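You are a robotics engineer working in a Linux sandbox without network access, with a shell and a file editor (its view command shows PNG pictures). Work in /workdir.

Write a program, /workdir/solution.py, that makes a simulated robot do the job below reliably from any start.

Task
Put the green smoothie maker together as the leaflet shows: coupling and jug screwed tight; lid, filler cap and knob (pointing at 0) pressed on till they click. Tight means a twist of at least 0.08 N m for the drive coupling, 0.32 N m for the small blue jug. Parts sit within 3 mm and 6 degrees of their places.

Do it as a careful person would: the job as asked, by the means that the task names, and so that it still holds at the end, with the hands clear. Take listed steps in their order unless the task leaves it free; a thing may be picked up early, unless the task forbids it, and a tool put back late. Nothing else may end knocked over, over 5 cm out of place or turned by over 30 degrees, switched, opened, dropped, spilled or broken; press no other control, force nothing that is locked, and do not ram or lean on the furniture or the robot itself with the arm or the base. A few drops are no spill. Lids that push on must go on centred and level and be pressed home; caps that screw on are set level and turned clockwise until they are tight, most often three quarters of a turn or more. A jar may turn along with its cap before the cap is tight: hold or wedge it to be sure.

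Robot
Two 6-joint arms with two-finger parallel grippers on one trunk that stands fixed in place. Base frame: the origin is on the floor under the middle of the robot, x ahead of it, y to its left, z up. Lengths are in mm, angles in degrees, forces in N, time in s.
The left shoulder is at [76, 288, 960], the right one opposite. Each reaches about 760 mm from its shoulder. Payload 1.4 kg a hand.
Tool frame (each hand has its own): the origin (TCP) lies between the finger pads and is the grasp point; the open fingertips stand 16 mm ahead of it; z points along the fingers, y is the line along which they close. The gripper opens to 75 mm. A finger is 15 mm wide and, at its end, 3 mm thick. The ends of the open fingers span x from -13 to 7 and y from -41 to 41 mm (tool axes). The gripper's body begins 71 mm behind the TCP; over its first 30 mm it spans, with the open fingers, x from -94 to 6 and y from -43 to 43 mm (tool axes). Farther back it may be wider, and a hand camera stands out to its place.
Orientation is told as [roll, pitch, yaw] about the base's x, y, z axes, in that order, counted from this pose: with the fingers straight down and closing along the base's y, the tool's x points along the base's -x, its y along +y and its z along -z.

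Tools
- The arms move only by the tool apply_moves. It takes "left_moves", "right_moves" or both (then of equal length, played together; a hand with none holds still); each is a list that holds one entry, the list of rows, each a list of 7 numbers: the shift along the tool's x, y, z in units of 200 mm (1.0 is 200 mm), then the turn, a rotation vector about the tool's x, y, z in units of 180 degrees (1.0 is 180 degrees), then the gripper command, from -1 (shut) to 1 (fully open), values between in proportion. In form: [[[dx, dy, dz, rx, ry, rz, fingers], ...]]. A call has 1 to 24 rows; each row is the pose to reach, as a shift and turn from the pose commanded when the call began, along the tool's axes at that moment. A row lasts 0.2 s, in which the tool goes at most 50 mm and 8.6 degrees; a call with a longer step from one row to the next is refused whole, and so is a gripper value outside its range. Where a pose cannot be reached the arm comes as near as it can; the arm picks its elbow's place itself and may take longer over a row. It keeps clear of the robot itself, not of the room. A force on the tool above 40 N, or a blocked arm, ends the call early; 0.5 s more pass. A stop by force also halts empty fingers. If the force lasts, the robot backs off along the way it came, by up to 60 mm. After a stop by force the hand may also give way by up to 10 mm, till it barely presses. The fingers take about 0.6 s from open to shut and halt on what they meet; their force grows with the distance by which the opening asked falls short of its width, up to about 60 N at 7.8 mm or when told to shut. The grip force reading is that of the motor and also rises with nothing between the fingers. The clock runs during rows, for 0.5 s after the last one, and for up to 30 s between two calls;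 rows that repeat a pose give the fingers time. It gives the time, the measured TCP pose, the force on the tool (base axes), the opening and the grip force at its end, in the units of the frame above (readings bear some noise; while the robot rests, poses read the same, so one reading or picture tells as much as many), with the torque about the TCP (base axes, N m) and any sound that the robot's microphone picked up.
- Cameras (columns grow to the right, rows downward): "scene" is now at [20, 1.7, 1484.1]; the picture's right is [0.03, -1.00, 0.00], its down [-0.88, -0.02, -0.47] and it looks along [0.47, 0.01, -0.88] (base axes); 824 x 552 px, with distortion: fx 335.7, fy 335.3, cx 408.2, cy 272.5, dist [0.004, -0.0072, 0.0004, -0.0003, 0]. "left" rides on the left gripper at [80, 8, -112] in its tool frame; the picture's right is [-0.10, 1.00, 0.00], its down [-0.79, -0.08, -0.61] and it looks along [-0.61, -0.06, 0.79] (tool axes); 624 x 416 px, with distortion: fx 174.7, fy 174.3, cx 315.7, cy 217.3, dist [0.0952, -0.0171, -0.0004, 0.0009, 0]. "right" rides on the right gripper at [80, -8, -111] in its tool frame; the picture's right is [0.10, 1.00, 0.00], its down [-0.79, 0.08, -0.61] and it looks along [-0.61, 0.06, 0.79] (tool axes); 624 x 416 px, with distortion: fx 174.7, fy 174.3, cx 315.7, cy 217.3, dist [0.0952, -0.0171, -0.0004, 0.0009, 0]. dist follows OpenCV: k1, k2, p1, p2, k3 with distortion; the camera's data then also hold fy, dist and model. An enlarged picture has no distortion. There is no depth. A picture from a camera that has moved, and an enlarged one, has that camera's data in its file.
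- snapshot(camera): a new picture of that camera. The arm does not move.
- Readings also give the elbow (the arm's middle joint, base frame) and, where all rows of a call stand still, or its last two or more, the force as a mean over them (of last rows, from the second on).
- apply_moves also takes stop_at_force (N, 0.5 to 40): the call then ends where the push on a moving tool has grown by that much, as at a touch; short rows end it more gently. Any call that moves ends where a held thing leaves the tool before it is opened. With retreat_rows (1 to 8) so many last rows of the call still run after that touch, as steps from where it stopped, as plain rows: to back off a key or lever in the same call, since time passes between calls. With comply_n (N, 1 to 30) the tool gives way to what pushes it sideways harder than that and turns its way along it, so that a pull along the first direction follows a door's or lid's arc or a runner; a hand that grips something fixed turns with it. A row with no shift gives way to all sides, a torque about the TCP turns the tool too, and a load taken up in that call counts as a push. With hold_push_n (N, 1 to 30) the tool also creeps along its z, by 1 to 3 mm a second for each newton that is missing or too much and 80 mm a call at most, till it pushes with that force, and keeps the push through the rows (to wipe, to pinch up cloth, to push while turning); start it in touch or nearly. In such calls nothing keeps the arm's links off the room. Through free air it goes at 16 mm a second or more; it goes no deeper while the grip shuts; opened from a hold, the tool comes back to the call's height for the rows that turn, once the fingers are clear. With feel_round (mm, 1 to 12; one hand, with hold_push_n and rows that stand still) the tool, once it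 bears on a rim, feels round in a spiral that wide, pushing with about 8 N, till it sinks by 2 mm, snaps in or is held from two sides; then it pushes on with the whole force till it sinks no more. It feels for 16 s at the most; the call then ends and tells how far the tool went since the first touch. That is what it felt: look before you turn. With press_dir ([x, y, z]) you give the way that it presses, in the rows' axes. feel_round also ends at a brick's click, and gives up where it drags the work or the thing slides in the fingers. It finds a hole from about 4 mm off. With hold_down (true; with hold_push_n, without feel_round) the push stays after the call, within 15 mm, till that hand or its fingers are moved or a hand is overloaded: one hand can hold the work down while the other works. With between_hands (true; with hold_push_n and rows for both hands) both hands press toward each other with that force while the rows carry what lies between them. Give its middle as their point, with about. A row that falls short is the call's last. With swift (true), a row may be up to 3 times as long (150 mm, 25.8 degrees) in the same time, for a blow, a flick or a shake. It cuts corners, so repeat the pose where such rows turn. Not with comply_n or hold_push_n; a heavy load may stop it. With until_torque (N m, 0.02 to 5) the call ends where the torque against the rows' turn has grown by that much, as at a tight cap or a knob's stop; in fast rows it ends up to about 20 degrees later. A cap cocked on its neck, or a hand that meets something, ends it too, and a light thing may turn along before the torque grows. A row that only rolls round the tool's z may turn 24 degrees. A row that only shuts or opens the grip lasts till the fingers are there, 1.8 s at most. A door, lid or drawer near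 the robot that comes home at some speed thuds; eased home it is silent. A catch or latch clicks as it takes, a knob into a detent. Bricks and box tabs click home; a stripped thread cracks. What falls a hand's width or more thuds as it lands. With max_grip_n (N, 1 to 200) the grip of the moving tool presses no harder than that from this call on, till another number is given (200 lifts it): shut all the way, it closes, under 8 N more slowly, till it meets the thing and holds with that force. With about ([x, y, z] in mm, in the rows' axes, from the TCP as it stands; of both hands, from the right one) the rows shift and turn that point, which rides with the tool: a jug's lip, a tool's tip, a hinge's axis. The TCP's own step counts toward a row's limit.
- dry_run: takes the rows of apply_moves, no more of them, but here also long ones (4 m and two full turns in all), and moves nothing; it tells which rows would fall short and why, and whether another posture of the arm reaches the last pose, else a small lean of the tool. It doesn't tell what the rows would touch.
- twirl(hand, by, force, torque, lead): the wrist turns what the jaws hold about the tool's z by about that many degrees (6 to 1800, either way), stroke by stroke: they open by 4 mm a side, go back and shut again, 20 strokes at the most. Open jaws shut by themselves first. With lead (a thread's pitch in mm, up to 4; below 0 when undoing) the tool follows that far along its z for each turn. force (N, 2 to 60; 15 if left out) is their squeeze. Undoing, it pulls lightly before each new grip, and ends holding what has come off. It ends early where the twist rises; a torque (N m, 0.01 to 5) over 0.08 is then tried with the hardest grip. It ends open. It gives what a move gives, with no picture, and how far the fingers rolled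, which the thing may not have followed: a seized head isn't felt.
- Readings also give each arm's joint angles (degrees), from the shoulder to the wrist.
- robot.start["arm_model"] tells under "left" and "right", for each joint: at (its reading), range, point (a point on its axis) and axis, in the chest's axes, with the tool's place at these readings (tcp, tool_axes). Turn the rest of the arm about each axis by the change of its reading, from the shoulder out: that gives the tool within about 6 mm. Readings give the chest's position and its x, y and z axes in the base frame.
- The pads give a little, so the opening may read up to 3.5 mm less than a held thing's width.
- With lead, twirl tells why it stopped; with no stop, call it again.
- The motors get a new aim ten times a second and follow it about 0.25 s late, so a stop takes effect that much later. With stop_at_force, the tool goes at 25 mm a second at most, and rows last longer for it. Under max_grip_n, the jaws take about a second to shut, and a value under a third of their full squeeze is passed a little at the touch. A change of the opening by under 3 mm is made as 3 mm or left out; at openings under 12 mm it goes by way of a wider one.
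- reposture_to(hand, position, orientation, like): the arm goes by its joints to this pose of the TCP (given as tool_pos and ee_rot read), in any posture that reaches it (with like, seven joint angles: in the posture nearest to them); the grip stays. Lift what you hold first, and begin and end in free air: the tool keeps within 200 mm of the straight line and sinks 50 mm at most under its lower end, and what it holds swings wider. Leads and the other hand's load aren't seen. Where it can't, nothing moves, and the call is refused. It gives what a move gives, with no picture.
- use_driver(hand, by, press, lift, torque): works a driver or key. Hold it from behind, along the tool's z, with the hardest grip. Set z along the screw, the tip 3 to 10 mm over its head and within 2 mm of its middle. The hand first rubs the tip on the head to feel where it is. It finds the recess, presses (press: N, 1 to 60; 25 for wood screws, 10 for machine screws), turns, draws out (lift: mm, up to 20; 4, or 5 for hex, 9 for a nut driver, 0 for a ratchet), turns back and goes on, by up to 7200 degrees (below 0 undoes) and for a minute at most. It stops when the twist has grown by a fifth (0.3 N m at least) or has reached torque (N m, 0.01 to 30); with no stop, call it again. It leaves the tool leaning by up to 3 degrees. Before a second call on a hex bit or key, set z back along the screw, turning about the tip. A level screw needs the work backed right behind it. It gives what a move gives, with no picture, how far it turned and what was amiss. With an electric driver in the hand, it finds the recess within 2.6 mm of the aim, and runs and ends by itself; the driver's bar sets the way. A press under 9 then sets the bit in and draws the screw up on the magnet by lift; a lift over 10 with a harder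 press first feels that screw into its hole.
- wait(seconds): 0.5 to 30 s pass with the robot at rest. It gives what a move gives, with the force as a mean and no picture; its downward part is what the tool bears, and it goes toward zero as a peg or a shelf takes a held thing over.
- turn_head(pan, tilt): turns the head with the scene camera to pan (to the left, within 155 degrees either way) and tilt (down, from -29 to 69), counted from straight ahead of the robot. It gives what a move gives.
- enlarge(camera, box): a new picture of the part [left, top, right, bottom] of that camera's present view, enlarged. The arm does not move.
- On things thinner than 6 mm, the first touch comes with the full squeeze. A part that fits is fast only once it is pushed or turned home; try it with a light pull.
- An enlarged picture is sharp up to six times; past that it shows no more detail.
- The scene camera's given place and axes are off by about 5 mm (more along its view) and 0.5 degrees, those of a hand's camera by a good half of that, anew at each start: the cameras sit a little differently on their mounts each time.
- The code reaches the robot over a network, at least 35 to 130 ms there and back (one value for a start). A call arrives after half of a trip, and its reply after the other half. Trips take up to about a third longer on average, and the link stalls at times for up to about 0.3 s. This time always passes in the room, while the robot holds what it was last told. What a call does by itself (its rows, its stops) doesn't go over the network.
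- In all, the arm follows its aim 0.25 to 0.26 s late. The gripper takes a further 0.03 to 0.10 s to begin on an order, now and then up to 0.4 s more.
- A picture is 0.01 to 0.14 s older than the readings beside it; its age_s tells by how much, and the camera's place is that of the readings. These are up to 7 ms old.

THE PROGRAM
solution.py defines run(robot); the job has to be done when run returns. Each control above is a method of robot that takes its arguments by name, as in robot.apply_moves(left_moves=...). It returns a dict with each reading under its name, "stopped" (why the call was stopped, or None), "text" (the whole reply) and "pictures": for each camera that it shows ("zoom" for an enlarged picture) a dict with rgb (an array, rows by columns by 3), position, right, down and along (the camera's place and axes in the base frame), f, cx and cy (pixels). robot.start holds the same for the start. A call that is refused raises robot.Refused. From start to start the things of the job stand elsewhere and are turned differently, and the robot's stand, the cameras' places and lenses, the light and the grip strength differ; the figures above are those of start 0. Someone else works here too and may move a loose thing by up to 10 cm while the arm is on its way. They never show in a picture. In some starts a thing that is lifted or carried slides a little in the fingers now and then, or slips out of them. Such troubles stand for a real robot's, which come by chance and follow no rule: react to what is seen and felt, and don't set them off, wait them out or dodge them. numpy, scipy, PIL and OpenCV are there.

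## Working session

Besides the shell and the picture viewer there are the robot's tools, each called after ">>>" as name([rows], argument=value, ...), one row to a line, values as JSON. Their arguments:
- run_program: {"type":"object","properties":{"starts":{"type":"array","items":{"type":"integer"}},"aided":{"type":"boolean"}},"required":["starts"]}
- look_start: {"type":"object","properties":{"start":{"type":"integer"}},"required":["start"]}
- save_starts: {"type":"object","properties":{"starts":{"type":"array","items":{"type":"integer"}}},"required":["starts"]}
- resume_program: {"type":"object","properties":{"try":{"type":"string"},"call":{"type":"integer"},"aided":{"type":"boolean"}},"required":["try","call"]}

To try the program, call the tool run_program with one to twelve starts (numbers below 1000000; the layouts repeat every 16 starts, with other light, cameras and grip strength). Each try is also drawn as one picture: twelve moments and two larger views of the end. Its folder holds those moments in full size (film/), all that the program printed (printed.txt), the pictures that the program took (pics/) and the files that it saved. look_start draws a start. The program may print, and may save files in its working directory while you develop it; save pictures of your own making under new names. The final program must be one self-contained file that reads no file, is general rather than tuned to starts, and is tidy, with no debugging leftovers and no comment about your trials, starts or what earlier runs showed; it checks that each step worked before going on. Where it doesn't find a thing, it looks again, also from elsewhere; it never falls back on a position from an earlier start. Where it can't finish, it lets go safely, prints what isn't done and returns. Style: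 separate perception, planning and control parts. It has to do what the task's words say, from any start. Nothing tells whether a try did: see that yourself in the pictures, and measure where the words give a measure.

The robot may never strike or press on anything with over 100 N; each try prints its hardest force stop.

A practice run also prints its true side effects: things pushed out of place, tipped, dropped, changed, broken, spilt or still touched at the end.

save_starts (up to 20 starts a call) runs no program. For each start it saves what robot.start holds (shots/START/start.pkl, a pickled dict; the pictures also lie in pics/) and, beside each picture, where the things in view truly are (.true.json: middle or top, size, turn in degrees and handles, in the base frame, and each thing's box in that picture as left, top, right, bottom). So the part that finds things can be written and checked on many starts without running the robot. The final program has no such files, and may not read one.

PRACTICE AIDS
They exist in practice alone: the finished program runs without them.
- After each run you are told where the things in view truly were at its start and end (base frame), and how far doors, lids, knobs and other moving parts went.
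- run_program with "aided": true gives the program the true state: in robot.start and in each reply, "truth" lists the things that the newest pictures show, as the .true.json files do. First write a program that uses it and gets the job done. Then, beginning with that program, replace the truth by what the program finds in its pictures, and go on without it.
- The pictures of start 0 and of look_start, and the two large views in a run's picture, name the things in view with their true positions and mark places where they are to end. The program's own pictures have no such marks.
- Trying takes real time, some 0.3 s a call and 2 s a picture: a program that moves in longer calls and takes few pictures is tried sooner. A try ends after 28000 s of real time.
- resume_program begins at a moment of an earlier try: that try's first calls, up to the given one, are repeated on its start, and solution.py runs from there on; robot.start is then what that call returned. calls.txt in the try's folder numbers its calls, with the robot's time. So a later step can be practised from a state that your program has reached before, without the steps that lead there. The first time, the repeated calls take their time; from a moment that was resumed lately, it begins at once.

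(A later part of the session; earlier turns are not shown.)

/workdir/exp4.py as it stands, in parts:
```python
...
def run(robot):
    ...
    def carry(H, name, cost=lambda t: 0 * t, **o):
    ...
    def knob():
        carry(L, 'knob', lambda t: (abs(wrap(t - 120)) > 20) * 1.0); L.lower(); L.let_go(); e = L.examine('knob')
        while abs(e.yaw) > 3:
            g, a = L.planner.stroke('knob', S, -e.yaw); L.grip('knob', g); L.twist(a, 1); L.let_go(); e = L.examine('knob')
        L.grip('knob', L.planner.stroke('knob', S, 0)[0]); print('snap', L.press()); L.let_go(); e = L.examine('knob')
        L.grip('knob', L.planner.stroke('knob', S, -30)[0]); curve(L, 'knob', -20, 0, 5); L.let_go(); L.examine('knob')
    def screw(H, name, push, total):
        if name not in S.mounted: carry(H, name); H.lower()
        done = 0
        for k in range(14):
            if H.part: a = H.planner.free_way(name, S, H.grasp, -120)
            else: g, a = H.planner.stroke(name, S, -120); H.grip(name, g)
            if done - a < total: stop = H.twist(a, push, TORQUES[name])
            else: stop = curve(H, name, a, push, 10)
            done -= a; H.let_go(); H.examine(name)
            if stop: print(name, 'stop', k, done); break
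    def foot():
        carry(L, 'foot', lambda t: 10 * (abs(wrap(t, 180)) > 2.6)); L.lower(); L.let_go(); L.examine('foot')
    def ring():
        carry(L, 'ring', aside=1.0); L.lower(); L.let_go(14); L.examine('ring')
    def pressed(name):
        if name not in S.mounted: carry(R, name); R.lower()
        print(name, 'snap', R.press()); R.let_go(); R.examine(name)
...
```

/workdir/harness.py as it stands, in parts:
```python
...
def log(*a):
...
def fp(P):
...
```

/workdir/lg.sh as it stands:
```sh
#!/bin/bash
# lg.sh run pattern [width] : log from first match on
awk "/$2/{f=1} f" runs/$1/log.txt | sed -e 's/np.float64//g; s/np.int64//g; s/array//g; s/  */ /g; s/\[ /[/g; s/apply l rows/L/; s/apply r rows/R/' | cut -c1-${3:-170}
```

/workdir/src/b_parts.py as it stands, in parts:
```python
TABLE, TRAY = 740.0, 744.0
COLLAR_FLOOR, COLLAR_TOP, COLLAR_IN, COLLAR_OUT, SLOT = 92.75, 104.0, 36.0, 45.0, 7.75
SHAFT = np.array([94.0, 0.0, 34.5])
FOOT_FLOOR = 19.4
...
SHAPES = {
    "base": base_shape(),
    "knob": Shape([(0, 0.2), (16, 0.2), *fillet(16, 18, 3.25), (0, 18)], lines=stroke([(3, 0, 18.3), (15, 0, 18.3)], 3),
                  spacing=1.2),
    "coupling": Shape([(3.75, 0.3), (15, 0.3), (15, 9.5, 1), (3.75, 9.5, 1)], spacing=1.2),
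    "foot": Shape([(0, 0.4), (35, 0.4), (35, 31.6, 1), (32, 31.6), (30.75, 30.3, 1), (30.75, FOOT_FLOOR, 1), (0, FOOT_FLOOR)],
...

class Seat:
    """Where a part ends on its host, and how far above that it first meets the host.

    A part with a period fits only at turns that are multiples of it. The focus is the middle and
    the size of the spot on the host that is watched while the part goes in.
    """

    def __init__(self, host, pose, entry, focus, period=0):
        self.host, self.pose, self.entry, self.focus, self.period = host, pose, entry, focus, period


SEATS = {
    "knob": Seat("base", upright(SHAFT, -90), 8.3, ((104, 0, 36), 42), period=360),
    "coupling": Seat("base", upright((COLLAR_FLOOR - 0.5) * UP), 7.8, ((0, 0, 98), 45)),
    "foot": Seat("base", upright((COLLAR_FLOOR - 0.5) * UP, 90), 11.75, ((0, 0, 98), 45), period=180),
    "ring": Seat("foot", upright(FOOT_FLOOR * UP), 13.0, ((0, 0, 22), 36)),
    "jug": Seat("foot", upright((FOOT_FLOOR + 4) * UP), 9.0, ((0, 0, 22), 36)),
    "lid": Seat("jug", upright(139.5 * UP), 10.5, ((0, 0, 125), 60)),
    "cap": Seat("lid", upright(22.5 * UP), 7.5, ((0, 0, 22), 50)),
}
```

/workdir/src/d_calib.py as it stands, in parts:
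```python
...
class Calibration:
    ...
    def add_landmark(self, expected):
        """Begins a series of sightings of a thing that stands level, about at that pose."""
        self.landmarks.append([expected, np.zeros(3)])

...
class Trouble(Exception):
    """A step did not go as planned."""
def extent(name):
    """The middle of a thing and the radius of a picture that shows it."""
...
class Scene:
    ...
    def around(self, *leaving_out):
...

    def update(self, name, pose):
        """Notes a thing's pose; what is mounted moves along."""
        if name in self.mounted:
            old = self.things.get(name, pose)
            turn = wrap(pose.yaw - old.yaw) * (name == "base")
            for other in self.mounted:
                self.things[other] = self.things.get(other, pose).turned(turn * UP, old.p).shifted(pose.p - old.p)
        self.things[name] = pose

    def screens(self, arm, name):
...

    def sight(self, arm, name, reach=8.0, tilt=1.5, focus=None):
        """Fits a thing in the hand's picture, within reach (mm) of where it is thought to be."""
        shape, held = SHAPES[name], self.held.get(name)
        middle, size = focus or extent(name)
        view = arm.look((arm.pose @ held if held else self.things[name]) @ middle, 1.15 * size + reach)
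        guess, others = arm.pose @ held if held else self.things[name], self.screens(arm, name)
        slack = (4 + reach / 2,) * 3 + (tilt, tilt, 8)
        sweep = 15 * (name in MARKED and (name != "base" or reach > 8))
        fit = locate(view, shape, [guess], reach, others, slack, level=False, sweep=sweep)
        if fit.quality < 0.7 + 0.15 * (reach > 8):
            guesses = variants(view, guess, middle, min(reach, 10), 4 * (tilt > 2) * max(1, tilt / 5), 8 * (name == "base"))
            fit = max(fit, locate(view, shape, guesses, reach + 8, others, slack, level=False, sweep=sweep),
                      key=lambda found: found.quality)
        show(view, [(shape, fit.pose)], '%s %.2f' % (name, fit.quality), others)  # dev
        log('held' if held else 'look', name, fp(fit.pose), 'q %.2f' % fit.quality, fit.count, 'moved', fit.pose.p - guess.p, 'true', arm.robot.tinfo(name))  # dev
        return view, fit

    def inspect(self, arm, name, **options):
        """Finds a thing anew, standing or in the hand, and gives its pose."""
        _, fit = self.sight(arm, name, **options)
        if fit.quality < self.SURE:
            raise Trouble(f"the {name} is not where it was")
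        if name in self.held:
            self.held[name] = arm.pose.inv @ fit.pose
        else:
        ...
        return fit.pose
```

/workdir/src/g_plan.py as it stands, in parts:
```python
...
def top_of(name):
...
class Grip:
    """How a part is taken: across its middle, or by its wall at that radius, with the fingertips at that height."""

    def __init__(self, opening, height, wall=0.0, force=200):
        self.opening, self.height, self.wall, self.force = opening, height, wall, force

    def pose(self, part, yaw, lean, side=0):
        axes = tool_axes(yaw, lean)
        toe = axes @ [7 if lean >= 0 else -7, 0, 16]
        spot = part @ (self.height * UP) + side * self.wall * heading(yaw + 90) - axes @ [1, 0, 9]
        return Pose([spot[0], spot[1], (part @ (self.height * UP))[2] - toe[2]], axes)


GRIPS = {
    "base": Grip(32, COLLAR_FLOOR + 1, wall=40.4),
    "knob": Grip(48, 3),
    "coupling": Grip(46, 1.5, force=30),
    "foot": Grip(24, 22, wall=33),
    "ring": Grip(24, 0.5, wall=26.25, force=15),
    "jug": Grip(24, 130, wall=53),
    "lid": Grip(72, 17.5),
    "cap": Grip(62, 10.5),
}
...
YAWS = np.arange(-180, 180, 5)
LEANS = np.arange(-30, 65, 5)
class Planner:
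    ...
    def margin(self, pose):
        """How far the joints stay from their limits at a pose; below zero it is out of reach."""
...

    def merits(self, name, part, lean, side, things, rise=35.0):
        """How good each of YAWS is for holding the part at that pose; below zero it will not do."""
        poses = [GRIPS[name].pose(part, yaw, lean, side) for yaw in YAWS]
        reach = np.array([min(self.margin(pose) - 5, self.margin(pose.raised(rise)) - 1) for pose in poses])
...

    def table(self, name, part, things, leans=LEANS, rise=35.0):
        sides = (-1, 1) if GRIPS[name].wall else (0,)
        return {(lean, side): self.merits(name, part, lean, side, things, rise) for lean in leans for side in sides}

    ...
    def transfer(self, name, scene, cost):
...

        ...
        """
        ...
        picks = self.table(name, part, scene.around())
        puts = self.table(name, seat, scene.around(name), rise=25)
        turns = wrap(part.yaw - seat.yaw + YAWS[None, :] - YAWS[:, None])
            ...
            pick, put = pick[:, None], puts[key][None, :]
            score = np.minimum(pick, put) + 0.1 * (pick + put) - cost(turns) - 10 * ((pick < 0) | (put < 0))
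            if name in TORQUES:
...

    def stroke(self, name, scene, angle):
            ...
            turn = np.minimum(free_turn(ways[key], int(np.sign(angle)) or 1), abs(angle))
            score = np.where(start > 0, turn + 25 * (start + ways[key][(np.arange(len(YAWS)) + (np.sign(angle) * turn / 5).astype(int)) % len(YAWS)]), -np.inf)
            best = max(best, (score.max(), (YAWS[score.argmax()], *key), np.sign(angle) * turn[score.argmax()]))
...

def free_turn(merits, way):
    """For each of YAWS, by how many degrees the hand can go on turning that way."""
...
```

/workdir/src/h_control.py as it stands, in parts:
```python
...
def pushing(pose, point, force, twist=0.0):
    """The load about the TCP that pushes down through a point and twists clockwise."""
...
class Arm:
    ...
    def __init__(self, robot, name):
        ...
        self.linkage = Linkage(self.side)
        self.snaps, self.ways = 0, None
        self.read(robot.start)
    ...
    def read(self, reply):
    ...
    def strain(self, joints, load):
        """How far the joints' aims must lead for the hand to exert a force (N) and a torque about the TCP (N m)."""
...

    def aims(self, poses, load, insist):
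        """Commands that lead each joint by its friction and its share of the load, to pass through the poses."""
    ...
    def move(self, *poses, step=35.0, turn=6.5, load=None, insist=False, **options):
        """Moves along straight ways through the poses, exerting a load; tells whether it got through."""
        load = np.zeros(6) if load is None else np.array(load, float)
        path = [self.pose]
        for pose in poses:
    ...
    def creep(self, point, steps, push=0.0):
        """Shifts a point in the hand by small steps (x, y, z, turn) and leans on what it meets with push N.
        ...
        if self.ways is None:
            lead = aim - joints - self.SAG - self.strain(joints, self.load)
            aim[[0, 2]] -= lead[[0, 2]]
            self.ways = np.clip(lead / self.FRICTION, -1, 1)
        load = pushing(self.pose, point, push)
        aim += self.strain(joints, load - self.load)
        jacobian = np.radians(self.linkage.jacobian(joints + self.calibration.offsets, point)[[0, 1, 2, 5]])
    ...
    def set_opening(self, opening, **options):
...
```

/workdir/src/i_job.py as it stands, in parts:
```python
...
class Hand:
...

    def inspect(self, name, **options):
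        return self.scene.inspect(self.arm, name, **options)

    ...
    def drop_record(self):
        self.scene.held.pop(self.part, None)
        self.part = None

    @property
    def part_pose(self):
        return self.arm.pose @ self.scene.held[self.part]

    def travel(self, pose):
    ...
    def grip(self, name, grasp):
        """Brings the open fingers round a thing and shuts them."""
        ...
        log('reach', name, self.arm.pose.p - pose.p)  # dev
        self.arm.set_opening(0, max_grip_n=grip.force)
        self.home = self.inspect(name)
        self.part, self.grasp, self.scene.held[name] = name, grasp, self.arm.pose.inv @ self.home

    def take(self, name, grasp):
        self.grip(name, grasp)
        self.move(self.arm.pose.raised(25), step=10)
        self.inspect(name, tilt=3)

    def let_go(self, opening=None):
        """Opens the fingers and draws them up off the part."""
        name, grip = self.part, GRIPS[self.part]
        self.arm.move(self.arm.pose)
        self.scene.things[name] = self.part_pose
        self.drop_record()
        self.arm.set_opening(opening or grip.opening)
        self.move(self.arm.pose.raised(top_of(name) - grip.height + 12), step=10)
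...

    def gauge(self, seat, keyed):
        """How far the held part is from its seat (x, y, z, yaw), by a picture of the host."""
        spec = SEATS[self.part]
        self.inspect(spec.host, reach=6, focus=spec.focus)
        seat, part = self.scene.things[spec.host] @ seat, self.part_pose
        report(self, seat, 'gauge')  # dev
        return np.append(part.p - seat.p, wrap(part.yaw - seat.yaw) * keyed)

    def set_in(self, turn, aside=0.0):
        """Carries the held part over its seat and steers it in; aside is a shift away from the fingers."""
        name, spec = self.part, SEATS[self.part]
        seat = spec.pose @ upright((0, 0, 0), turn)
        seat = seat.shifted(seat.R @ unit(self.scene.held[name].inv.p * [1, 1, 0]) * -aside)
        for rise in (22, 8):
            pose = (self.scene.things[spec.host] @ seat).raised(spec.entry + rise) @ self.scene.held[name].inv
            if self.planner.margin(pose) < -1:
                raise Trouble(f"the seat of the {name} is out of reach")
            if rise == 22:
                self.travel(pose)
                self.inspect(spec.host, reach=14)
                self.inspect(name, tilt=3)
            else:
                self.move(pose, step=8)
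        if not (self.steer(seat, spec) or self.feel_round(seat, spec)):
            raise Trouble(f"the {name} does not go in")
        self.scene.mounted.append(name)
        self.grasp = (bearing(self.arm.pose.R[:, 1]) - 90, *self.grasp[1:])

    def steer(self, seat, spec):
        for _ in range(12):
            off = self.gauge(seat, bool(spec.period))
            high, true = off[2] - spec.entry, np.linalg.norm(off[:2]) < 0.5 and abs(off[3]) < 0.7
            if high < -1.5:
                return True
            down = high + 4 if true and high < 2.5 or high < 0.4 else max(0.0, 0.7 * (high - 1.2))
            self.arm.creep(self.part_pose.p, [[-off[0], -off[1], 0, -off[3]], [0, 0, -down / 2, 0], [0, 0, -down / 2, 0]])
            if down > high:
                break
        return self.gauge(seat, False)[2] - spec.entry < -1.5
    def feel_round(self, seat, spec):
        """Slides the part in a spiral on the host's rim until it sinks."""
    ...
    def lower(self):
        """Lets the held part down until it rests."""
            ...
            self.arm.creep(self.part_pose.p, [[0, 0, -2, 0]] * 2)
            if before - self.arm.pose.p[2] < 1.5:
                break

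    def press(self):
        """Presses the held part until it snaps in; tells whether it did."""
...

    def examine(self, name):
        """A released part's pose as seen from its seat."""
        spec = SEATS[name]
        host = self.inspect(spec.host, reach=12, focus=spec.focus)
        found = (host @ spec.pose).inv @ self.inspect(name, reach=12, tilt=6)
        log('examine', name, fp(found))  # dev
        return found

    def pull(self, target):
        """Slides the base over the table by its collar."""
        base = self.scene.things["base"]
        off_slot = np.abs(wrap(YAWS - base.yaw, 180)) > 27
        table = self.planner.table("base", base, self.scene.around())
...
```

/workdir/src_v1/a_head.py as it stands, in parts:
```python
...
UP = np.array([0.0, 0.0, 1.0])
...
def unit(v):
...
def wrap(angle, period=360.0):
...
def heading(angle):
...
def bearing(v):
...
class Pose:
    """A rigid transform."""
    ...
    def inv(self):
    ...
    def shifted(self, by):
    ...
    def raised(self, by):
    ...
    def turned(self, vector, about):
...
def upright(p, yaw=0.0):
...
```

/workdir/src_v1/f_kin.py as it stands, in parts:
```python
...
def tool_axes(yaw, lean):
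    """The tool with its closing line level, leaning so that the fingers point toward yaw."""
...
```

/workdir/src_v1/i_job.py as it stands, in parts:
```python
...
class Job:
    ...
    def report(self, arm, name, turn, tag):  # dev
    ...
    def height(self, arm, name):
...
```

```bash
cd /workdir; python3 - <<'E'
def sub(path,a,b,count=1):
    s=open(path).read()
    assert a in s,(path,a)
    open(path,'w').write(s.replace(a,b,count))
p='src/b_parts.py'
s=open(p).read()
s=s[:s.index('class Seat:')]+'''class Seat:
    """Where a part ends on its host, and how far above that it first meets the host.

    While it goes in, the camera watches a spot (thing, middle, size). A part with a period fits only at
    turns that are multiples of it; one with a tip goes in leaning by that angle, far side first.
    """

    def __init__(self, host, pose, entry, watch, period=0, tip=0):
        self.host, self.pose, self.entry, self.watch, self.period, self.tip = host, pose, entry, watch, period, tip


COLLAR = ("base", (0, 0, 98), 45)
SEATS = {
    "knob": Seat("base", upright(SHAFT, -90), 8.3, ("base", (104, 0, 36), 42), period=360),
    "coupling": Seat("base", upright((COLLAR_FLOOR - 0.5) * UP), 7.8, COLLAR),
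    "foot": Seat("base", upright((COLLAR_FLOOR - 0.5) * UP, 90), 11.75, COLLAR, period=180),
    "ring": Seat("foot", upright(FOOT_FLOOR * UP), 12.2, ("base", (0, 0, 108), 48), tip=10),
    "jug": Seat("foot", upright((FOOT_FLOOR + 3.6) * UP), 8.6, ("base", (0, 0, 108), 48)),
    "lid": Seat("jug", upright(139.5 * UP), 10.5, ("jug", (0, 0, 115), 65)),
    "cap": Seat("lid", upright(22.5 * UP), 7.5, ("lid", (0, 0, 22), 55)),
}
'''
open(p,'w').write(s)
p='src/d_calib.py'
sub(p,'self.landmarks.append([expected, np.zeros(3)])','self.landmarks.append([upright([*expected.p[:2], TABLE], expected.yaw), np.zeros(3)])')
sub(p,'''    def update(self, name, pose):
        """Notes a thing's pose; what is mounted moves along."""
        if name in self.mounted:
            old = self.things.get(name, pose)
            turn = wrap(pose.yaw - old.yaw) * (name == "base")
            for other in self.mounted:
                self.things[other] = self.things.get(other, pose).turned(turn * UP, old.p).shifted(pose.p - old.p)
        self.things[name] = pose
''','''    def update(self, name, pose):
        """Notes a thing's pose; what is mounted moves along."""
        old = self.things.get(name)
        if name in self.mounted and old:
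            change = pose @ old.inv if name == "base" else Pose(pose.p - old.p)
            self.things.update({other: change @ self.things[other] for other in self.mounted})
        self.things[name] = pose
''')
sub(p,'''    def sight(self, arm, name, reach=8.0, tilt=1.5, focus=None):
        """Fits a thing in the hand's picture, within reach (mm) of where it is thought to be."""
        shape, held = SHAPES[name], self.held.get(name)
        middle, size = focus or extent(name)''','''    def sight(self, arm, name, middle=None, size=None, reach=8.0, tilt=1.5):
        """Fits a thing in the hand's picture, within reach (mm) of where it is thought to be."""
        shape, held = SHAPES[name], self.held.get(name)
        middle, size = (middle, size) if size else extent(name)''')
sub(p,'''    def inspect(self, arm, name, **options):
        """Finds a thing anew, standing or in the hand, and gives its pose."""
        _, fit = self.sight(arm, name, **options)''','''    def inspect(self, arm, name, *spot, **options):
        """Finds a thing anew, standing or in the hand, and gives its pose."""
        _, fit = self.sight(arm, name, *spot, **options)''')
p='src/g_plan.py'
sub(p,'''    """How a part is taken: across its middle, or by its wall at that radius, with the fingertips at that height."""

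    def __init__(self, opening, height, wall=0.0, force=200):
        self.opening, self.height, self.wall, self.force = opening, height, wall, force

    def pose(self, part, yaw, lean, side=0):
        axes = tool_axes(yaw, lean)
        toe = axes @ [7 if lean >= 0 else -7, 0, 16]
        spot = part @ (self.height * UP) + side * self.wall * heading(yaw + 90) - axes @ [1, 0, 9]
        return Pose([spot[0], spot[1], (part @ (self.height * UP))[2] - toe[2]], axes)
''','''    """How a part is taken, with the fingertips at that height: across its middle, or by its wall.

    The wall has that radius and leans outward by the slope. Weight and force are in N.
    """

    def __init__(self, opening, height, weight=0.0, wall=0.0, slope=0.0, force=200):
        self.opening, self.height, self.weight = opening, height, weight
        self.wall, self.slope, self.force = wall, slope, force

    def pose(self, part, yaw, lean, side=0, tip=0.0):
        """The tool's pose at a part, which may be tipped with its far side down."""
        axes, middle, across = tool_axes(yaw, lean), part @ (self.height * UP), side * self.wall * heading(yaw + 90)
        toe = axes @ [7 if lean >= 0 else -7, 0, 16]
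        pose = Pose(middle + across - (axes @ [1, 0, 9]) * [1, 1, 0] - toe[2] * UP, axes)
        if self.slope or tip:
            pose = pose.turned(-side * self.slope * heading(yaw), middle + across).turned(side * tip * heading(yaw), part.p - across)
        return pose
''')
sub(p,'''    "knob": Grip(48, 3),
    "coupling": Grip(46, 1.5, force=30),
    "foot": Grip(24, 22, wall=33),
    "ring": Grip(24, 0.5, wall=26.25, force=15),
    "jug": Grip(24, 130, wall=53),
    "lid": Grip(72, 17.5),
    "cap": Grip(62, 10.5),''','''    "knob": Grip(48, 3),
    "coupling": Grip(46, 1.5, force=30),
    "foot": Grip(24, 22, weight=1.0, wall=33),
    "ring": Grip(24, 0.5, wall=26.25, force=15),
    "jug": Grip(26, 128, weight=2.0, wall=52, slope=6),
    "lid": Grip(72, 17.5, weight=0.6),
    "cap": Grip(62, 10.5),''')
sub(p,'''    def merits(self, name, part, lean, side, things, rise=35.0):
        """How good each of YAWS is for holding the part at that pose; below zero it will not do."""
        poses = [GRIPS[name].pose(part, yaw, lean, side) for yaw in YAWS]''','''    def merits(self, name, part, lean, side, things, rise=35.0, tip=0.0):
        """How good each of YAWS is for holding the part at that pose; below zero it will not do."""
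        poses = [GRIPS[name].pose(part, yaw, lean, side, tip) for yaw in YAWS]''')
sub(p,'''    def table(self, name, part, things, leans=LEANS, rise=35.0):
        sides = (-1, 1) if GRIPS[name].wall else (0,)
        return {(lean, side): self.merits(name, part, lean, side, things, rise) for lean in leans for side in sides}''','''    def table(self, name, part, things, leans=LEANS, **options):
        sides = (-1, 1) if GRIPS[name].wall else (0,)
        return {(lean, side): self.merits(name, part, lean, side, things, **options) for lean in leans for side in sides}''')
sub(p,'puts = self.table(name, seat, scene.around(name), rise=25)','puts = self.table(name, seat, scene.around(name), rise=25, tip=SEATS[name].tip)')
sub(p,'''            score = np.minimum(pick, put) + 0.1 * (pick + put) - cost(turns) - 10 * ((pick < 0) | (put < 0))''','''            score = np.minimum(pick, put) + 0.1 * (pick + put) - cost(turns) - 10 * ((pick < 0) | (put < 0)) - low_view(key[0])''')
sub(p,'''            score = np.where(start > 0, turn + 25 * (start + ways[key][(np.arange(len(YAWS)) + (np.sign(angle) * turn / 5).astype(int)) % len(YAWS)]), -np.inf)''','''            end = ways[key][(np.arange(len(YAWS)) + (np.sign(angle) * turn / 5).astype(int)) % len(YAWS)]
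            score = np.where(start > 0, turn + 25 * (start + end) - 100 * low_view(key[0]), -np.inf)''')
sub(p,'''def free_turn(merits, way):''','''def low_view(lean):
    """How unwelcome a lean is that brings the camera too low to see well."""
    return max(0, lean - 25) ** 2 / 400


def free_turn(merits, way):''')
p='src/h_control.py'
sub(p,'self.snaps, self.ways = 0, None','self.snaps, self.ways, self.burden = 0, None, (np.zeros(3), 0.0)')
sub(p,'''        load = np.zeros(6) if load is None else np.array(load, float)
''','''        load = (np.zeros(6) if load is None else np.array(load, float)) + self.carrying(poses[-1])
''')
sub(p,'''    def aims(self, poses''','''    def carrying(self, pose):
        """The load that bears the burden: a weight at a point in the hand."""
        return pushing(pose, pose @ self.burden[0], -self.burden[1])

    def aims(self, poses''')
sub(p,'''            lead = aim - joints - self.SAG - self.strain(joints, self.load)
            aim[[0, 2]] -= lead[[0, 2]]
            self.ways = np.clip(lead / self.FRICTION, -1, 1)
        load = pushing(self.pose, point, push)
''','''            rest = joints + self.SAG + self.strain(joints, self.load)
            self.ways = np.clip((aim - rest) / self.FRICTION, -1, 1) * [0, 1, 0, 1, 1, 1]
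            aim = rest + self.ways * self.FRICTION
        load = pushing(self.pose, point, push) + self.carrying(self.pose)
''')
p='src/i_job.py'
sub(p,'''    def inspect(self, name, **options):
        return self.scene.inspect(self.arm, name, **options)''','''    def inspect(self, name, *spot, **options):
        return self.scene.inspect(self.arm, name, *spot, **options)''')
sub(p,'''        self.scene.held.pop(self.part, None)
        self.part = None
''','''        self.scene.held.pop(self.part, None)
        self.part = None
        self.unburden()

    def unburden(self):
        self.arm.burden = (np.zeros(3), 0.0)
''')
sub(p,'''        self.arm.set_opening(0, max_grip_n=grip.force)
        self.home = self.inspect(name)
        self.part, self.grasp, self.scene.held[name] = name, grasp, self.arm.pose.inv @ self.home

    def take(self, name, grasp):
        self.grip(name, grasp)
        self.move(self.arm.pose.raised(25), step=10)
        self.inspect(name, tilt=3)
''','''        self.arm.set_opening(0, max_grip_n=grip.force)
        self.part, self.grasp, self.home = name, grasp, self.scene.things[name]
        self.scene.held[name] = self.arm.pose.inv @ self.home
        self.home = self.inspect(name, tilt=3)
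        self.scene.update(name, self.home)

    def take(self, name, grasp):
        self.grip(name, grasp)
        self.arm.burden = (self.scene.held[name] @ (top_of(name) / 2 * UP), GRIPS[name].weight)
        want = self.arm.pose.raised(25)
        self.move(want, step=10)
        log('sag', name, self.arm.pose.p - want.p)  # dev
        self.inspect(name, tilt=3)
''')
sub(p,'''        name, grip = self.part, GRIPS[self.part]
        self.arm.move(self.arm.pose)
        self.scene.things[name] = self.part_pose
        self.drop_record()
''','''        name, grip, pose = self.part, GRIPS[self.part], self.part_pose
        if name in self.scene.mounted and name != "base":
            pose = upright(self.scene.things[name].p, pose.yaw)
        self.scene.things[name] = pose
        self.drop_record()
        self.arm.move(self.arm.pose)
''')
s=open(p).read()
a=s.index('    def gauge(self'); b=s.index('    def steer(self')
s=s[:a]+'''    def gauge(self, seat, keyed):
        """How far the held part is from its seat (x, y, z, yaw), by a picture of the host."""
        spec = SEATS[self.part]
        self.inspect(*spec.watch, reach=6)
        seat, part = self.scene.things[spec.host] @ seat, self.part_pose
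        report(self, seat, 'gauge')  # dev
        return np.append(part.p - seat.p, wrap(part.yaw - seat.yaw) * keyed)

    def set_in(self, turn):
        """Carries the held part over its seat and steers it in."""
        name, spec = self.part, SEATS[self.part]
        seat = spec.pose @ upright((0, 0, 0), turn)
        far = unit(self.scene.held[name].inv.p * [-1, -1, 0])
        if spec.tip:
            seat = seat @ Pose().turned(spec.tip * np.cross(UP, far), SHAPES[name].radius * far).shifted(-1.5 * far)
        for rise in (22, 8):
            pose = (self.scene.things[spec.host] @ seat).raised(spec.entry + rise) @ self.scene.held[name].inv
            if self.planner.margin(pose) < -1:
                raise Trouble(f"the seat of the {name} is out of reach")
            if rise == 22:
                self.travel(pose)
                self.inspect(*spec.watch, reach=14)
                self.inspect(name, tilt=3)
            else:
                self.move(pose, step=8)
        if not (self.steer(seat, spec) or self.feel_round(seat, spec)):
            raise Trouble(f"the {name} does not go in")
        if spec.tip:
            down = self.gauge(seat, False)[2] - 3
            self.arm.creep(self.part_pose.p, [[*(self.part_pose.R @ far)[:2] * 1.2, -down / 2, 0]] * 2)
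            self.gauge(seat, False)  # dev
        else:
            self.lower()
        self.scene.things[name] = self.scene.seat(name, turn)
        self.scene.mounted.append(name)
        self.grasp = (bearing(self.arm.pose.R[:, 1]) - 90, *self.grasp[1:])

'''+s[b:]
s=s.replace('''            if before - self.arm.pose.p[2] < 1.5:
                break
''','''            if before - self.arm.pose.p[2] < 1.5:
                break
        self.unburden()
''')
a=s.index('    def examine(self'); b=s.index('    def pull(self')
s=s[:a]+'''    def examine(self, name):
        """A released part's pose as seen from its seat."""
        self.inspect(*SEATS[name].watch, reach=12)
        _, fit = self.scene.sight(self.arm, name, reach=6, tilt=4)
        if fit.quality < self.scene.SURE:
            raise Trouble(f"the {name} is not on its seat")
        self.scene.things[name] = fit.pose
        found = self.scene.seat(name).inv @ fit.pose
        log('examine', name, fp(found))  # dev
        return found

'''+s[b:]
open(p,'w').write(s)
p='exp4.py'
sub(p,"carry(L, 'knob', lambda t: (abs(wrap(t - 120)) > 20) * 1.0); L.lower();","carry(L, 'knob', lambda t: (abs(wrap(t - 120)) > 20) * 1.0);")
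sub(p,"carry(H, name); H.lower()","carry(H, name)")
sub(p,"> 2.6)); L.lower();","> 2.6));")
sub(p,"carry(L, 'ring', aside=1.0); L.lower(); L.let_go(14)","carry(L, 'ring'); L.let_go(14)")
sub(p,"carry(R, name); R.lower()","carry(R, name)")
E
python3 - <<'E'
import re
s=open('/workdir/which.py').read()
print(s)
E
./build.sh harness.py exp4.py which.py
```

```text
WHICH={(425, -21): 'knob', (609, -7): 'foot', (458, 6): 'knob', (411, -28): 'foot', (499, -116): 'coupling', (481, -99): 'foot', (512, -16): 'foot', (528, -18): 'coupling', (542, 43): 'knob', (582, -69): 'knob', (505, -4): 'foot', (492, -121): 'foot', (524, 15): 'foot', (584, 47): 'foot', (514, 22): 'coupling', (418, -31): 'foot'}

built 1547
```

>>> run_program(starts=[10,15,5,3,4,14,2], aided=true)

```text
start 10: the program ran to its end; ended at 205 s after 167 calls; force stops 0; side effects: none; picture: runs/017_start10/film.png
truly, at the start (base frame, mm): green motor base middle [505.0, -4.0, 792.0], turned -85.0 degrees; jug foot middle [559.0, 310.0, 760.0], turned -172.0 degrees; sealing ring middle [528.0, 180.0, 754.0], turned -90.0 degrees; speed knob middle [421.0, 314.0, 753.0], turned -131.0 degrees; drive coupling middle [433.0, 180.0, 750.0], turned -90.0 degrees; small blue jug middle [568.0, -336.0, 819.0], turned 93.0 degrees; small black lid middle [472.0, -205.0, 759.0], turned -87.0 degrees; yellow filler cap middle [454.0, -369.0, 758.0], turned -87.0 degrees; baking tray middle [488.0, 240.0, 746.0], turned -90.0 degrees; baking tray middle [520.0, -281.0, 746.0], turned -87.0 degrees
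truly, at the end (base frame, mm): green motor base middle [468.0, -5.0, 792.0], turned -85.0 degrees; jug foot middle [503.0, -2.0, 848.0], turned 95.0 degrees; sealing ring middle [503.0, -1.0, 854.0], turned -113.0 degrees; speed knob middle [421.0, 314.0, 753.0], turned -131.0 degrees; drive coupling middle [433.0, 180.0, 750.0], turned -90.0 degrees; small blue jug middle [554.0, -328.0, 819.0], turned 95.0 degrees; small black lid middle [472.0, -205.0, 759.0], turned -87.0 degrees; yellow filler cap middle [454.0, -369.0, 758.0], turned -87.0 degrees; baking tray middle [488.0, 240.0, 746.0], turned -90.0 degrees; baking tray middle [520.0, -281.0, 746.0], turned -87.0 degrees
trouble the jug is not where it was
trouble the jug is not where it was

start 15: the program ran to its end; ended at 159 s after 126 calls; force stops 0; side effects: none; picture: runs/017_start15/film.png
truly, at the start (base frame, mm): green motor base middle [418.0, -31.0, 792.0], turned -59.0 degrees; jug foot middle [290.0, 300.0, 760.0], turned 148.0 degrees; sealing ring middle [352.0, 182.0, 754.0], turned -45.0 degrees; speed knob middle [231.0, 175.0, 753.0], turned -96.0 degrees; drive coupling middle [285.0, 115.0, 750.0], turned -45.0 degrees; small blue jug middle [765.0, -201.0, 819.0], turned 116.0 degrees; small black lid middle [625.0, -121.0, 759.0], turned -64.0 degrees; baking tray middle [281.0, 197.0, 746.0], turned -45.0 degrees; leaflet middle [525.0, 404.0, 873.0], turned -45.0 degrees
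truly, at the end (base frame, mm): green motor base middle [418.0, -31.0, 792.0], turned -59.0 degrees; jug foot middle [448.0, -14.0, 848.0], turned 121.0 degrees; sealing ring middle [448.0, -15.0, 854.0], turned -52.0 degrees; speed knob middle [231.0, 176.0, 753.0], turned -96.0 degrees; drive coupling middle [285.0, 116.0, 750.0], turned -45.0 degrees; small blue jug middle [765.0, -201.0, 819.0], turned 116.0 degrees; small black lid middle [625.0, -121.0, 759.0], turned -64.0 degrees; yellow filler cap middle [675.0, -278.0, 758.0], turned -64.0 degrees; leaflet middle [525.0, 404.0, 873.0], turned -45.0 degrees; baking tray middle [282.0, 197.0, 746.0], turned -45.0 degrees
trouble the jug is not where it was
trouble the jug is not where it was

start 5: the program ran to its end; ended at 74 s after 49 calls; force stops 0; side effects: none; picture: runs/017_start5/film.png
truly, at the start (base frame, mm): green motor base middle [481.0, -99.0, 792.0], turned -88.0 degrees; jug foot middle [617.0, 226.0, 760.0], turned 60.0 degrees; sealing ring middle [578.0, 80.0, 754.0], turned -90.0 degrees; speed knob middle [512.0, 155.0, 753.0], turned 109.0 degrees; drive coupling middle [483.0, 80.0, 750.0], turned -90.0 degrees; small blue jug middle [564.0, -461.0, 819.0], turned 92.0 degrees; small black lid middle [470.0, -330.0, 759.0], turned -88.0 degrees; yellow filler cap middle [450.0, -494.0, 758.0], turned -88.0 degrees; baking tray middle [517.0, -406.0, 746.0], turned -88.0 degrees
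truly, at the end (base frame, mm): green motor base middle [454.0, -94.0, 792.0], turned -83.0 degrees; jug foot middle [617.0, 226.0, 760.0], turned 60.0 degrees; sealing ring middle [578.0, 80.0, 754.0], turned -90.0 degrees; speed knob middle [512.0, 155.0, 753.0], turned 109.0 degrees; drive coupling middle [483.0, 80.0, 750.0], turned -90.0 degrees; small blue jug middle [564.0, -461.0, 819.0], turned 92.0 degrees; small black lid middle [470.0, -330.0, 759.0], turned -88.0 degrees; yellow filler cap middle [450.0, -494.0, 758.0], turned -88.0 degrees; baking tray middle [517.0, -406.0, 746.0], turned -88.0 degrees
trouble the foot is not where it was
trouble the foot is not where it was

start 3: the program ran to its end; ended at 173 s after 141 calls; force stops 0; side effects: none; picture: runs/017_start3/film.png
truly, at the start (base frame, mm): green motor base middle [411.0, -28.0, 792.0], turned 132.0 degrees; jug foot middle [279.0, 299.0, 760.0], turned 128.0 degrees; sealing ring middle [355.0, 177.0, 754.0], turned -43.0 degrees; speed knob middle [220.0, 129.0, 753.0], turned -93.0 degrees; drive coupling middle [290.0, 108.0, 750.0], turned -43.0 degrees; small blue jug middle [730.0, -171.0, 819.0], turned 140.0 degrees; small black lid middle [569.0, -155.0, 759.0], turned -40.0 degrees; yellow filler cap middle [679.0, -278.0, 758.0], turned -40.0 degrees; baking tray middle [284.0, 190.0, 746.0], turned -43.0 degrees; leaflet middle [562.0, 325.0, 873.0], turned -47.0 degrees
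truly, at the end (base frame, mm): green motor base middle [411.0, -28.0, 792.0], turned 132.0 degrees; jug foot middle [385.0, -52.0, 848.0], turned 132.0 degrees; sealing ring middle [386.0, -52.0, 854.0], turned -64.0 degrees; speed knob middle [220.0, 129.0, 753.0], turned -93.0 degrees; drive coupling middle [290.0, 108.0, 750.0], turned -43.0 degrees; small blue jug middle [708.0, -139.0, 819.0], turned 163.0 degrees; small black lid middle [569.0, -155.0, 759.0], turned -40.0 degrees; yellow filler cap middle [679.0, -278.0, 758.0], turned -40.0 degrees; baking tray middle [284.0, 190.0, 746.0], turned -43.0 degrees; leaflet middle [562.0, 325.0, 873.0], turned -47.0 degrees
trouble the jug is not where it was
trouble the jug is not where it was

start 4: the program ran to its end; ended at 127 s after 84 calls; force stops 0; side effects: none; picture: runs/017_start4/film.png
truly, at the start (base frame, mm): green motor base middle [499.0, -116.0, 792.0], turned -96.0 degrees; jug foot middle [518.0, 157.0, 760.0], turned 171.0 degrees; sealing ring middle [546.0, 71.0, 754.0], turned -88.0 degrees; speed knob middle [444.0, 247.0, 753.0], turned -107.0 degrees; drive coupling middle [451.0, 67.0, 750.0], turned -88.0 degrees; small blue jug middle [601.0, -466.0, 819.0], turned 95.0 degrees; small black lid middle [499.0, -340.0, 759.0], turned -85.0 degrees; yellow filler cap middle [489.0, -505.0, 758.0], turned -85.0 degrees; baking tray middle [504.0, 129.0, 746.0], turned -88.0 degrees; baking tray middle [551.0, -414.0, 746.0], turned -85.0 degrees
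truly, at the end (base frame, mm): green motor base middle [446.0, -115.0, 792.0], turned -94.0 degrees; jug foot middle [518.0, 157.0, 760.0], turned 171.0 degrees; sealing ring middle [546.0, 71.0, 754.0], turned -88.0 degrees; speed knob middle [444.0, 247.0, 753.0], turned -107.0 degrees; drive coupling middle [450.0, 71.0, 750.0], turned -99.0 degrees; small blue jug middle [601.0, -466.0, 819.0], turned 95.0 degrees; small black lid middle [499.0, -340.0, 759.0], turned -85.0 degrees; yellow filler cap middle [489.0, -505.0, 758.0], turned -85.0 degrees; baking tray middle [551.0, -414.0, 746.0], turned -85.0 degrees
trouble the coupling does not go in
trouble the coupling is not where it was

start 14: the program ran to its end; ended at 128 s after 86 calls; force stops 1, the hardest at 40 N; side effects: none; picture: runs/017_start14/film.png
truly, at the start (base frame, mm): green motor base middle [514.0, 22.0, 792.0], turned -86.0 degrees; jug foot middle [422.0, 321.0, 760.0], turned 85.0 degrees; sealing ring middle [513.0, 228.0, 754.0], turned -86.0 degrees; speed knob middle [637.0, 252.0, 749.0], turned 167.0 degrees; drive coupling middle [418.0, 222.0, 750.0], turned -86.0 degrees; small blue jug middle [553.0, -298.0, 819.0], turned 105.0 degrees; small black lid middle [431.0, -191.0, 759.0], turned -75.0 degrees; yellow filler cap middle [449.0, -355.0, 758.0], turned -75.0 degrees; baking tray middle [469.0, 286.0, 746.0], turned -86.0 degrees; baking tray middle [495.0, -255.0, 746.0], turned -75.0 degrees
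truly, at the end (base frame, mm): green motor base middle [462.0, 24.0, 792.0], turned -91.0 degrees; jug foot middle [422.0, 321.0, 760.0], turned 85.0 degrees; sealing ring middle [513.0, 228.0, 754.0], turned -86.0 degrees; speed knob middle [637.0, 252.0, 749.0], turned 167.0 degrees; drive coupling middle [510.0, 19.0, 842.0], turned 98.0 degrees; small blue jug middle [553.0, -298.0, 819.0], turned 105.0 degrees; small black lid middle [431.0, -191.0, 759.0], turned -75.0 degrees; yellow filler cap middle [449.0, -355.0, 758.0], turned -75.0 degrees; baking tray middle [470.0, 286.0, 746.0], turned -86.0 degrees; baking tray middle [495.0, -255.0, 746.0], turned -75.0 degrees
trouble the coupling is not where it was
trouble stopped in row 23 (left hand): the force on the tool passed its limit at 40 N (the readings are from after the stop)

start 2: the program ran to its end; ended at 136 s after 115 calls; force stops 0; side effects: none; picture: runs/017_start2/film.png
truly, at the start (base frame, mm): green motor base middle [458.0, 6.0, 792.0], turned 139.0 degrees; jug foot middle [295.0, 265.0, 760.0], turned 131.0 degrees; sealing ring middle [351.0, 162.0, 754.0], turned -42.0 degrees; speed knob middle [210.0, 117.0, 753.0], turned -124.0 degrees; drive coupling middle [287.0, 92.0, 750.0], turned -42.0 degrees; small blue jug middle [703.0, -198.0, 819.0], turned 136.0 degrees; small black lid middle [544.0, -168.0, 759.0], turned -44.0 degrees; yellow filler cap middle [643.0, -300.0, 758.0], turned -44.0 degrees; baking tray middle [280.0, 173.0, 746.0], turned -42.0 degrees; leaflet middle [554.0, 343.0, 873.0], turned -60.0 degrees
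truly, at the end (base frame, mm): green motor base middle [458.0, 6.0, 792.0], turned 139.0 degrees; jug foot middle [295.0, 265.0, 760.0], turned 131.0 degrees; sealing ring middle [351.0, 162.0, 754.0], turned -42.0 degrees; speed knob middle [496.0, 51.0, 783.0], turned 119.0 degrees; drive coupling middle [287.0, 92.0, 750.0], turned -42.0 degrees; small blue jug middle [703.0, -198.0, 819.0], turned 136.0 degrees; small black lid middle [544.0, -168.0, 759.0], turned -44.0 degrees; yellow filler cap middle [643.0, -300.0, 758.0], turned -44.0 degrees; baking tray middle [280.0, 173.0, 746.0], turned -42.0 degrees; baking tray middle [631.0, -191.0, 746.0], turned -44.0 degrees; leaflet middle [554.0, 343.0, 873.0], turned -60.0 degrees
snap True
```

```bash
cd /workdir; python3 fails.py 017 0.62
```

```text
1 start10 048 held jug [562.5 -302.4 748.5] yaw -87.8 tilt 3.9 q 0.50 509 moved [-1.2 13.1 2.8] true jug [567.2 -306.5 735. ] yaw -88.0 tilt 7 
2 start10 051 held jug [554.3 -310.4 749.9] yaw -85.9 tilt 4.4 q 0.54 514 moved [-1.1 -13. 4.7] true jug [557.9 -303.5 743. ] yaw -87.0 tilt 6 
3 start14 024 look coupling [491.8 22.6 837.4] yaw 179.0 tilt 4.7 q 0.61 149 moved [-3.3 -0.2 5.3] true coupling [498. 27. 831.] yaw -178.0 tilt 27 
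4 start15 040 look jug [778. -166.9 748.9] yaw -62.3 tilt 0.6 q 0.55 494 moved [23.2 17.5 4.9] true jug [755.6 -181.7 744. ] yaw -64.0 tilt 0 
5 start15 041 look jug [759.1 -170.8 710. ] yaw -64.4 tilt 3.0 q 0.60 387 moved [1.5 12.7 -34. ] true jug [755.6 -181.7 744. ] yaw -64.0 tilt 0 
6 start3 043 held jug [709.6 -149. 760.9] yaw -38.1 tilt 4.8 q 0.46 359 moved [-9.3 12.6 13.3] true jug [709.8 -148.1 737. ] yaw -37.0 tilt 8 
7 start3 046 held jug [704.8 -135. 750.7] yaw -23.8 tilt 3.3 q 0.47 453 moved [-2.5 9.8 4.7] true jug [694.1 -135.9 741. ] yaw -22.0 tilt 6 
8 start4 028 look coupling [461.6 63.2 732.9] yaw -99.0 tilt 1.0 q 0.47 149 moved [17.1 -14. -11.1] true coupling [450. 71. 744.] yaw -99.0 tilt 0 
9 start5 013 look foot [641.1 213. 748.4] yaw 76.5 tilt 0.2 q 0.22 208 moved [-0.9 -0.1 8.7] true foot [617. 226. 744.] yaw 60.0 tilt 0 
10 start5 014 look foot [625.4 231. 752.8] yaw 64.7 tilt 1.3 q 0.38 365 moved [9.8 -0.8 8.8] true foot [617. 226. 744.] yaw 60.0 tilt 0 
```

View /tmp/m.png

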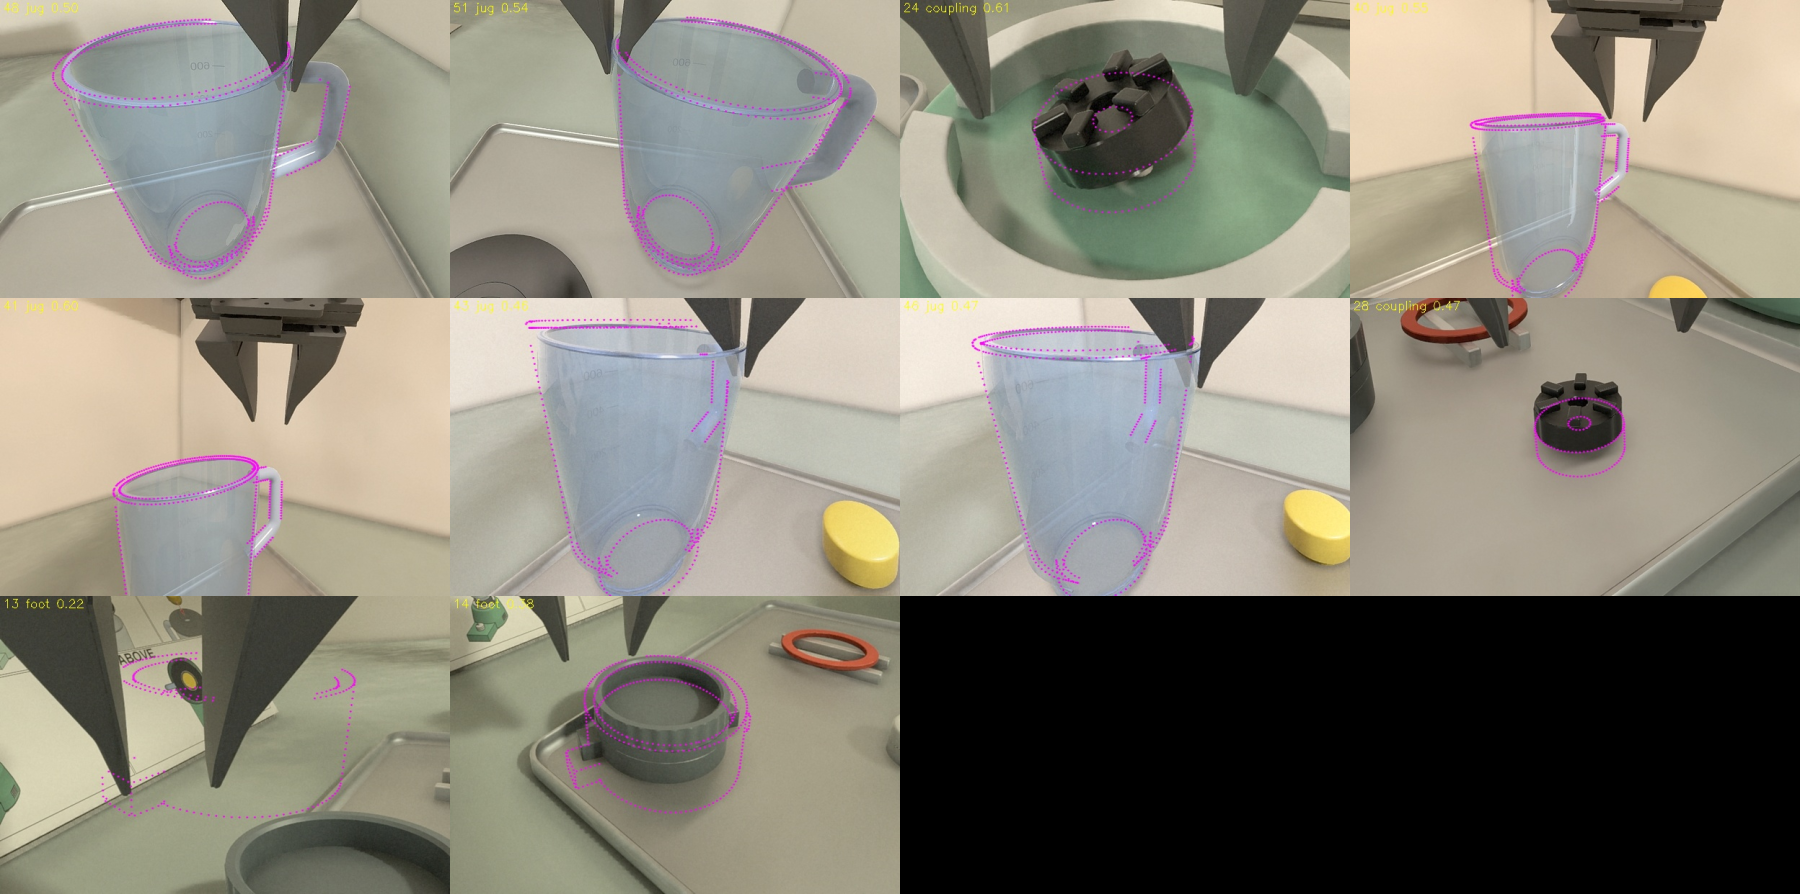

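```bash
cd /workdir; ./lg.sh 017_start5 "^look" 150 | grep -v "^ #" | head -40; ./lg.sh 017_start5 "^plan foot" 150 | head -12
```

```text
look base [520.2 -71.3 725. ] yaw -178.8 tilt 5.4 q 0.95 584 moved [8.4 27.5 -15. ] true base [516.5 -97.8 740. ] yaw -178.0 tilt 0
cal [-0.6 -1.2 1.1 -3.9 -2.1 -1.6 0. -0.2 -0. ] [524. -106.9 740. ] yaw -179.4 tilt 0.0 [1.3]
look base [524. -106.1 741.4] yaw -179.6 tilt 0.7 q 0.96 672 moved [-0. 0.8 1.4] true base [516.5 -97.8 740. ] yaw -178.0 tilt 0
cal [-0.4 -0.7 0.7 -4.5 -2.4 -1.4 0. -0.1 -0. ] [528.1 -109.2 740. ] yaw -179.5 tilt 0.0 [0.7 1.2]
look base [530.5 -108.8 741.7] yaw -179.4 tilt 0.2 q 0.93 465 moved [2.4 0.4 1.7] true base [516.5 -97.8 740. ] yaw -178.0 tilt 0
cal [-0.2 0.1 -0.3 -4.5 -2.7 -1.4 -0.2 -0. -0.1] [532.3 -111.2 740. ] yaw -179.3 tilt 0.0 [0.9 0.9 1.2]
look base [534.3 -113.3 740.9] yaw -179.5 tilt 0.5 q 0.92 674 moved [2. -2.2 0.9] true base [516.5 -97.8 740. ] yaw -178.0 tilt 0
cal [-0.3 0.7 -1.5 -3.9 -2.3 -1.7 0.1 -0.1 0. ] [534.3 -111.9 740. ] yaw -179.1 tilt 0.0 [1. 2. 1.2 1.8]
look base [535.7 -113.1 740.4] yaw -178.8 tilt 0.4 q 0.94 432 moved [1.5 -1.3 0.4] true base [516.5 -97.8 740. ] yaw -178.0 tilt 0
cal [-0.3 0.4 -0.9 -4.2 -2.3 -1.7 0.1 -0. 0. ] [533.8 -111.6 740. ] yaw -179.2 tilt 0.0 [1.3 2.2 1.1 1.8 1.8]
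look base [535.1 -112.8 739.1] yaw -179.2 tilt 0.2 q 0.96 466 moved [1.2 -1.2 -0.9] true base [516.5 -97.8 740. ] yaw -178.0 tilt 0
look base [534.3 -112.6 739.2] yaw -179.0 tilt 0.2 q 0.91 475 moved [-0.8 0.3 0. ] true base [516.5 -97.8 740. ] yaw -178.0 tilt 0
reach base [0.4 -0.3 0.1]
held base [533.7 -112.7 739.4] yaw -178.9 tilt 0.1 q 0.91 436 moved [-0.1 -0.5 0.5] true base [516.5 -97.8 740. ] yaw -178.0 tilt 0
look base [506.9 -103.2 739.3] yaw -174.4 tilt 0.1 q 0.92 480 moved [4. -2.1 1. ] true base [489.2 -89.7 740. ] yaw -173.0 tilt 0
look base [507.7 -102.6 740.5] yaw -174.5 tilt 0.2 q 0.97 479 moved [0.8 0.7 1.2] true base [489.2 -89.7 740. ] yaw -173.0 tilt 0
cal [-0.3 0.5 -1. -4.2 -2.3 -1.7 0. -0. 0. ] [507. -103.1 740. ] yaw -174.5 tilt 0.0 [1.4 2.3 0.8 1.9 1.8 0.7]
look base [506.3 -104.6 739.8] yaw -174.9 tilt 0.3 q 0.95 675 moved [-0.8 -1.5 -0.2] true base [489.2 -89.7 740. ] yaw -173.0 tilt 0
cal [-0.3 0.5 -1.1 -4.2 -2.3 -1.7 0.1 0.1 0. ] [507.3 -103.5 740. ] yaw -174.6 tilt 0.0 [1.3 2.5 0.7 1.8 1.8 1. 1.1]
plan foot ((1.2976743450300785), ((-50), (35), 1), (179.60025362033923))
look foot [642. 213.2 739.7] yaw 59.7 tilt 0.2 q 0.91 373 moved [25.6 -15.3 -4.3] true foot [617. 226. 744.] yaw 60.0 tilt 0
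look foot [641.1 213. 748.4] yaw 76.5 tilt 0.2 q 0.22 208 moved [-0.9 -0.1 8.7] true foot [617. 226. 744.] yaw 60.0 tilt 0
TROUBLE the foot is not where it was
plan foot ((1.3384071291390693), ((-40), (30), 1), (178.0))
look foot [625.4 231. 752.8] yaw 64.7 tilt 1.3 q 0.38 365 moved [9.8 -0.8 8.8] true foot [617. 226. 744.] yaw 60.0 tilt 0
TROUBLE the foot is not where it was
plan foot ((1.2976743450300785), ((-50), (35), 1), (179.60025362033923))
 #36 t53.5 L 19 p[621.6 266.1 818.7] F[-2.2 -1.1 0.2] T[-0.03, 0.02, 0.01] w23.9/0 
look foot [642. 213.2 739.7] yaw 59.7 tilt 0.2 q 0.91 373 moved [25.6 -15.3 -4.3] true foot [617. 226. 744.] yaw 60.0 tilt 0
 #38 t54.8 L 2 p[638.9 247.8 783.5] F[0.6 -0.3 0.5] T[-0.02, 0.01, -0.02] w23.9/0 
 #40 t55.6 L 1 p[628.5 248. 757.6] F[2.7 -0.3 -1.6] T[-0.02, 0.0, -0.03] w23.9/0 
look foot [641.1 213. 748.4] yaw 76.5 tilt 0.2 q 0.22 208 moved [-0.9 -0.1 8.7] true foot [617. 226. 744.] yaw 60.0 tilt 0
TROUBLE the foot is not where it was
 #42 t61.4 L 23 p[200.2 422.4 995.6] F[-1.1 -0.9 -1.3] T[-0.01, -0.04, 0.03] w23.9/0 
 #43 t62.4 turn_ {'pan': 0, 'tilt': 57} 
plan foot ((1.3384071291390693), ((-40), (30), 1), (178.0))
 #45 t67.8 L 19 p[617.6 268.1 820. ] F[-2.1 0.1 0.1] T[0.01, 0.01, 0.01] w23.9/0 
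look foot [625.4 231. 752.8] yaw 64.7 tilt 1.3 q 0.38 365 moved [9.8 -0.8 8.8] true foot [617. 226. 744.] yaw 60.0 tilt 0
```

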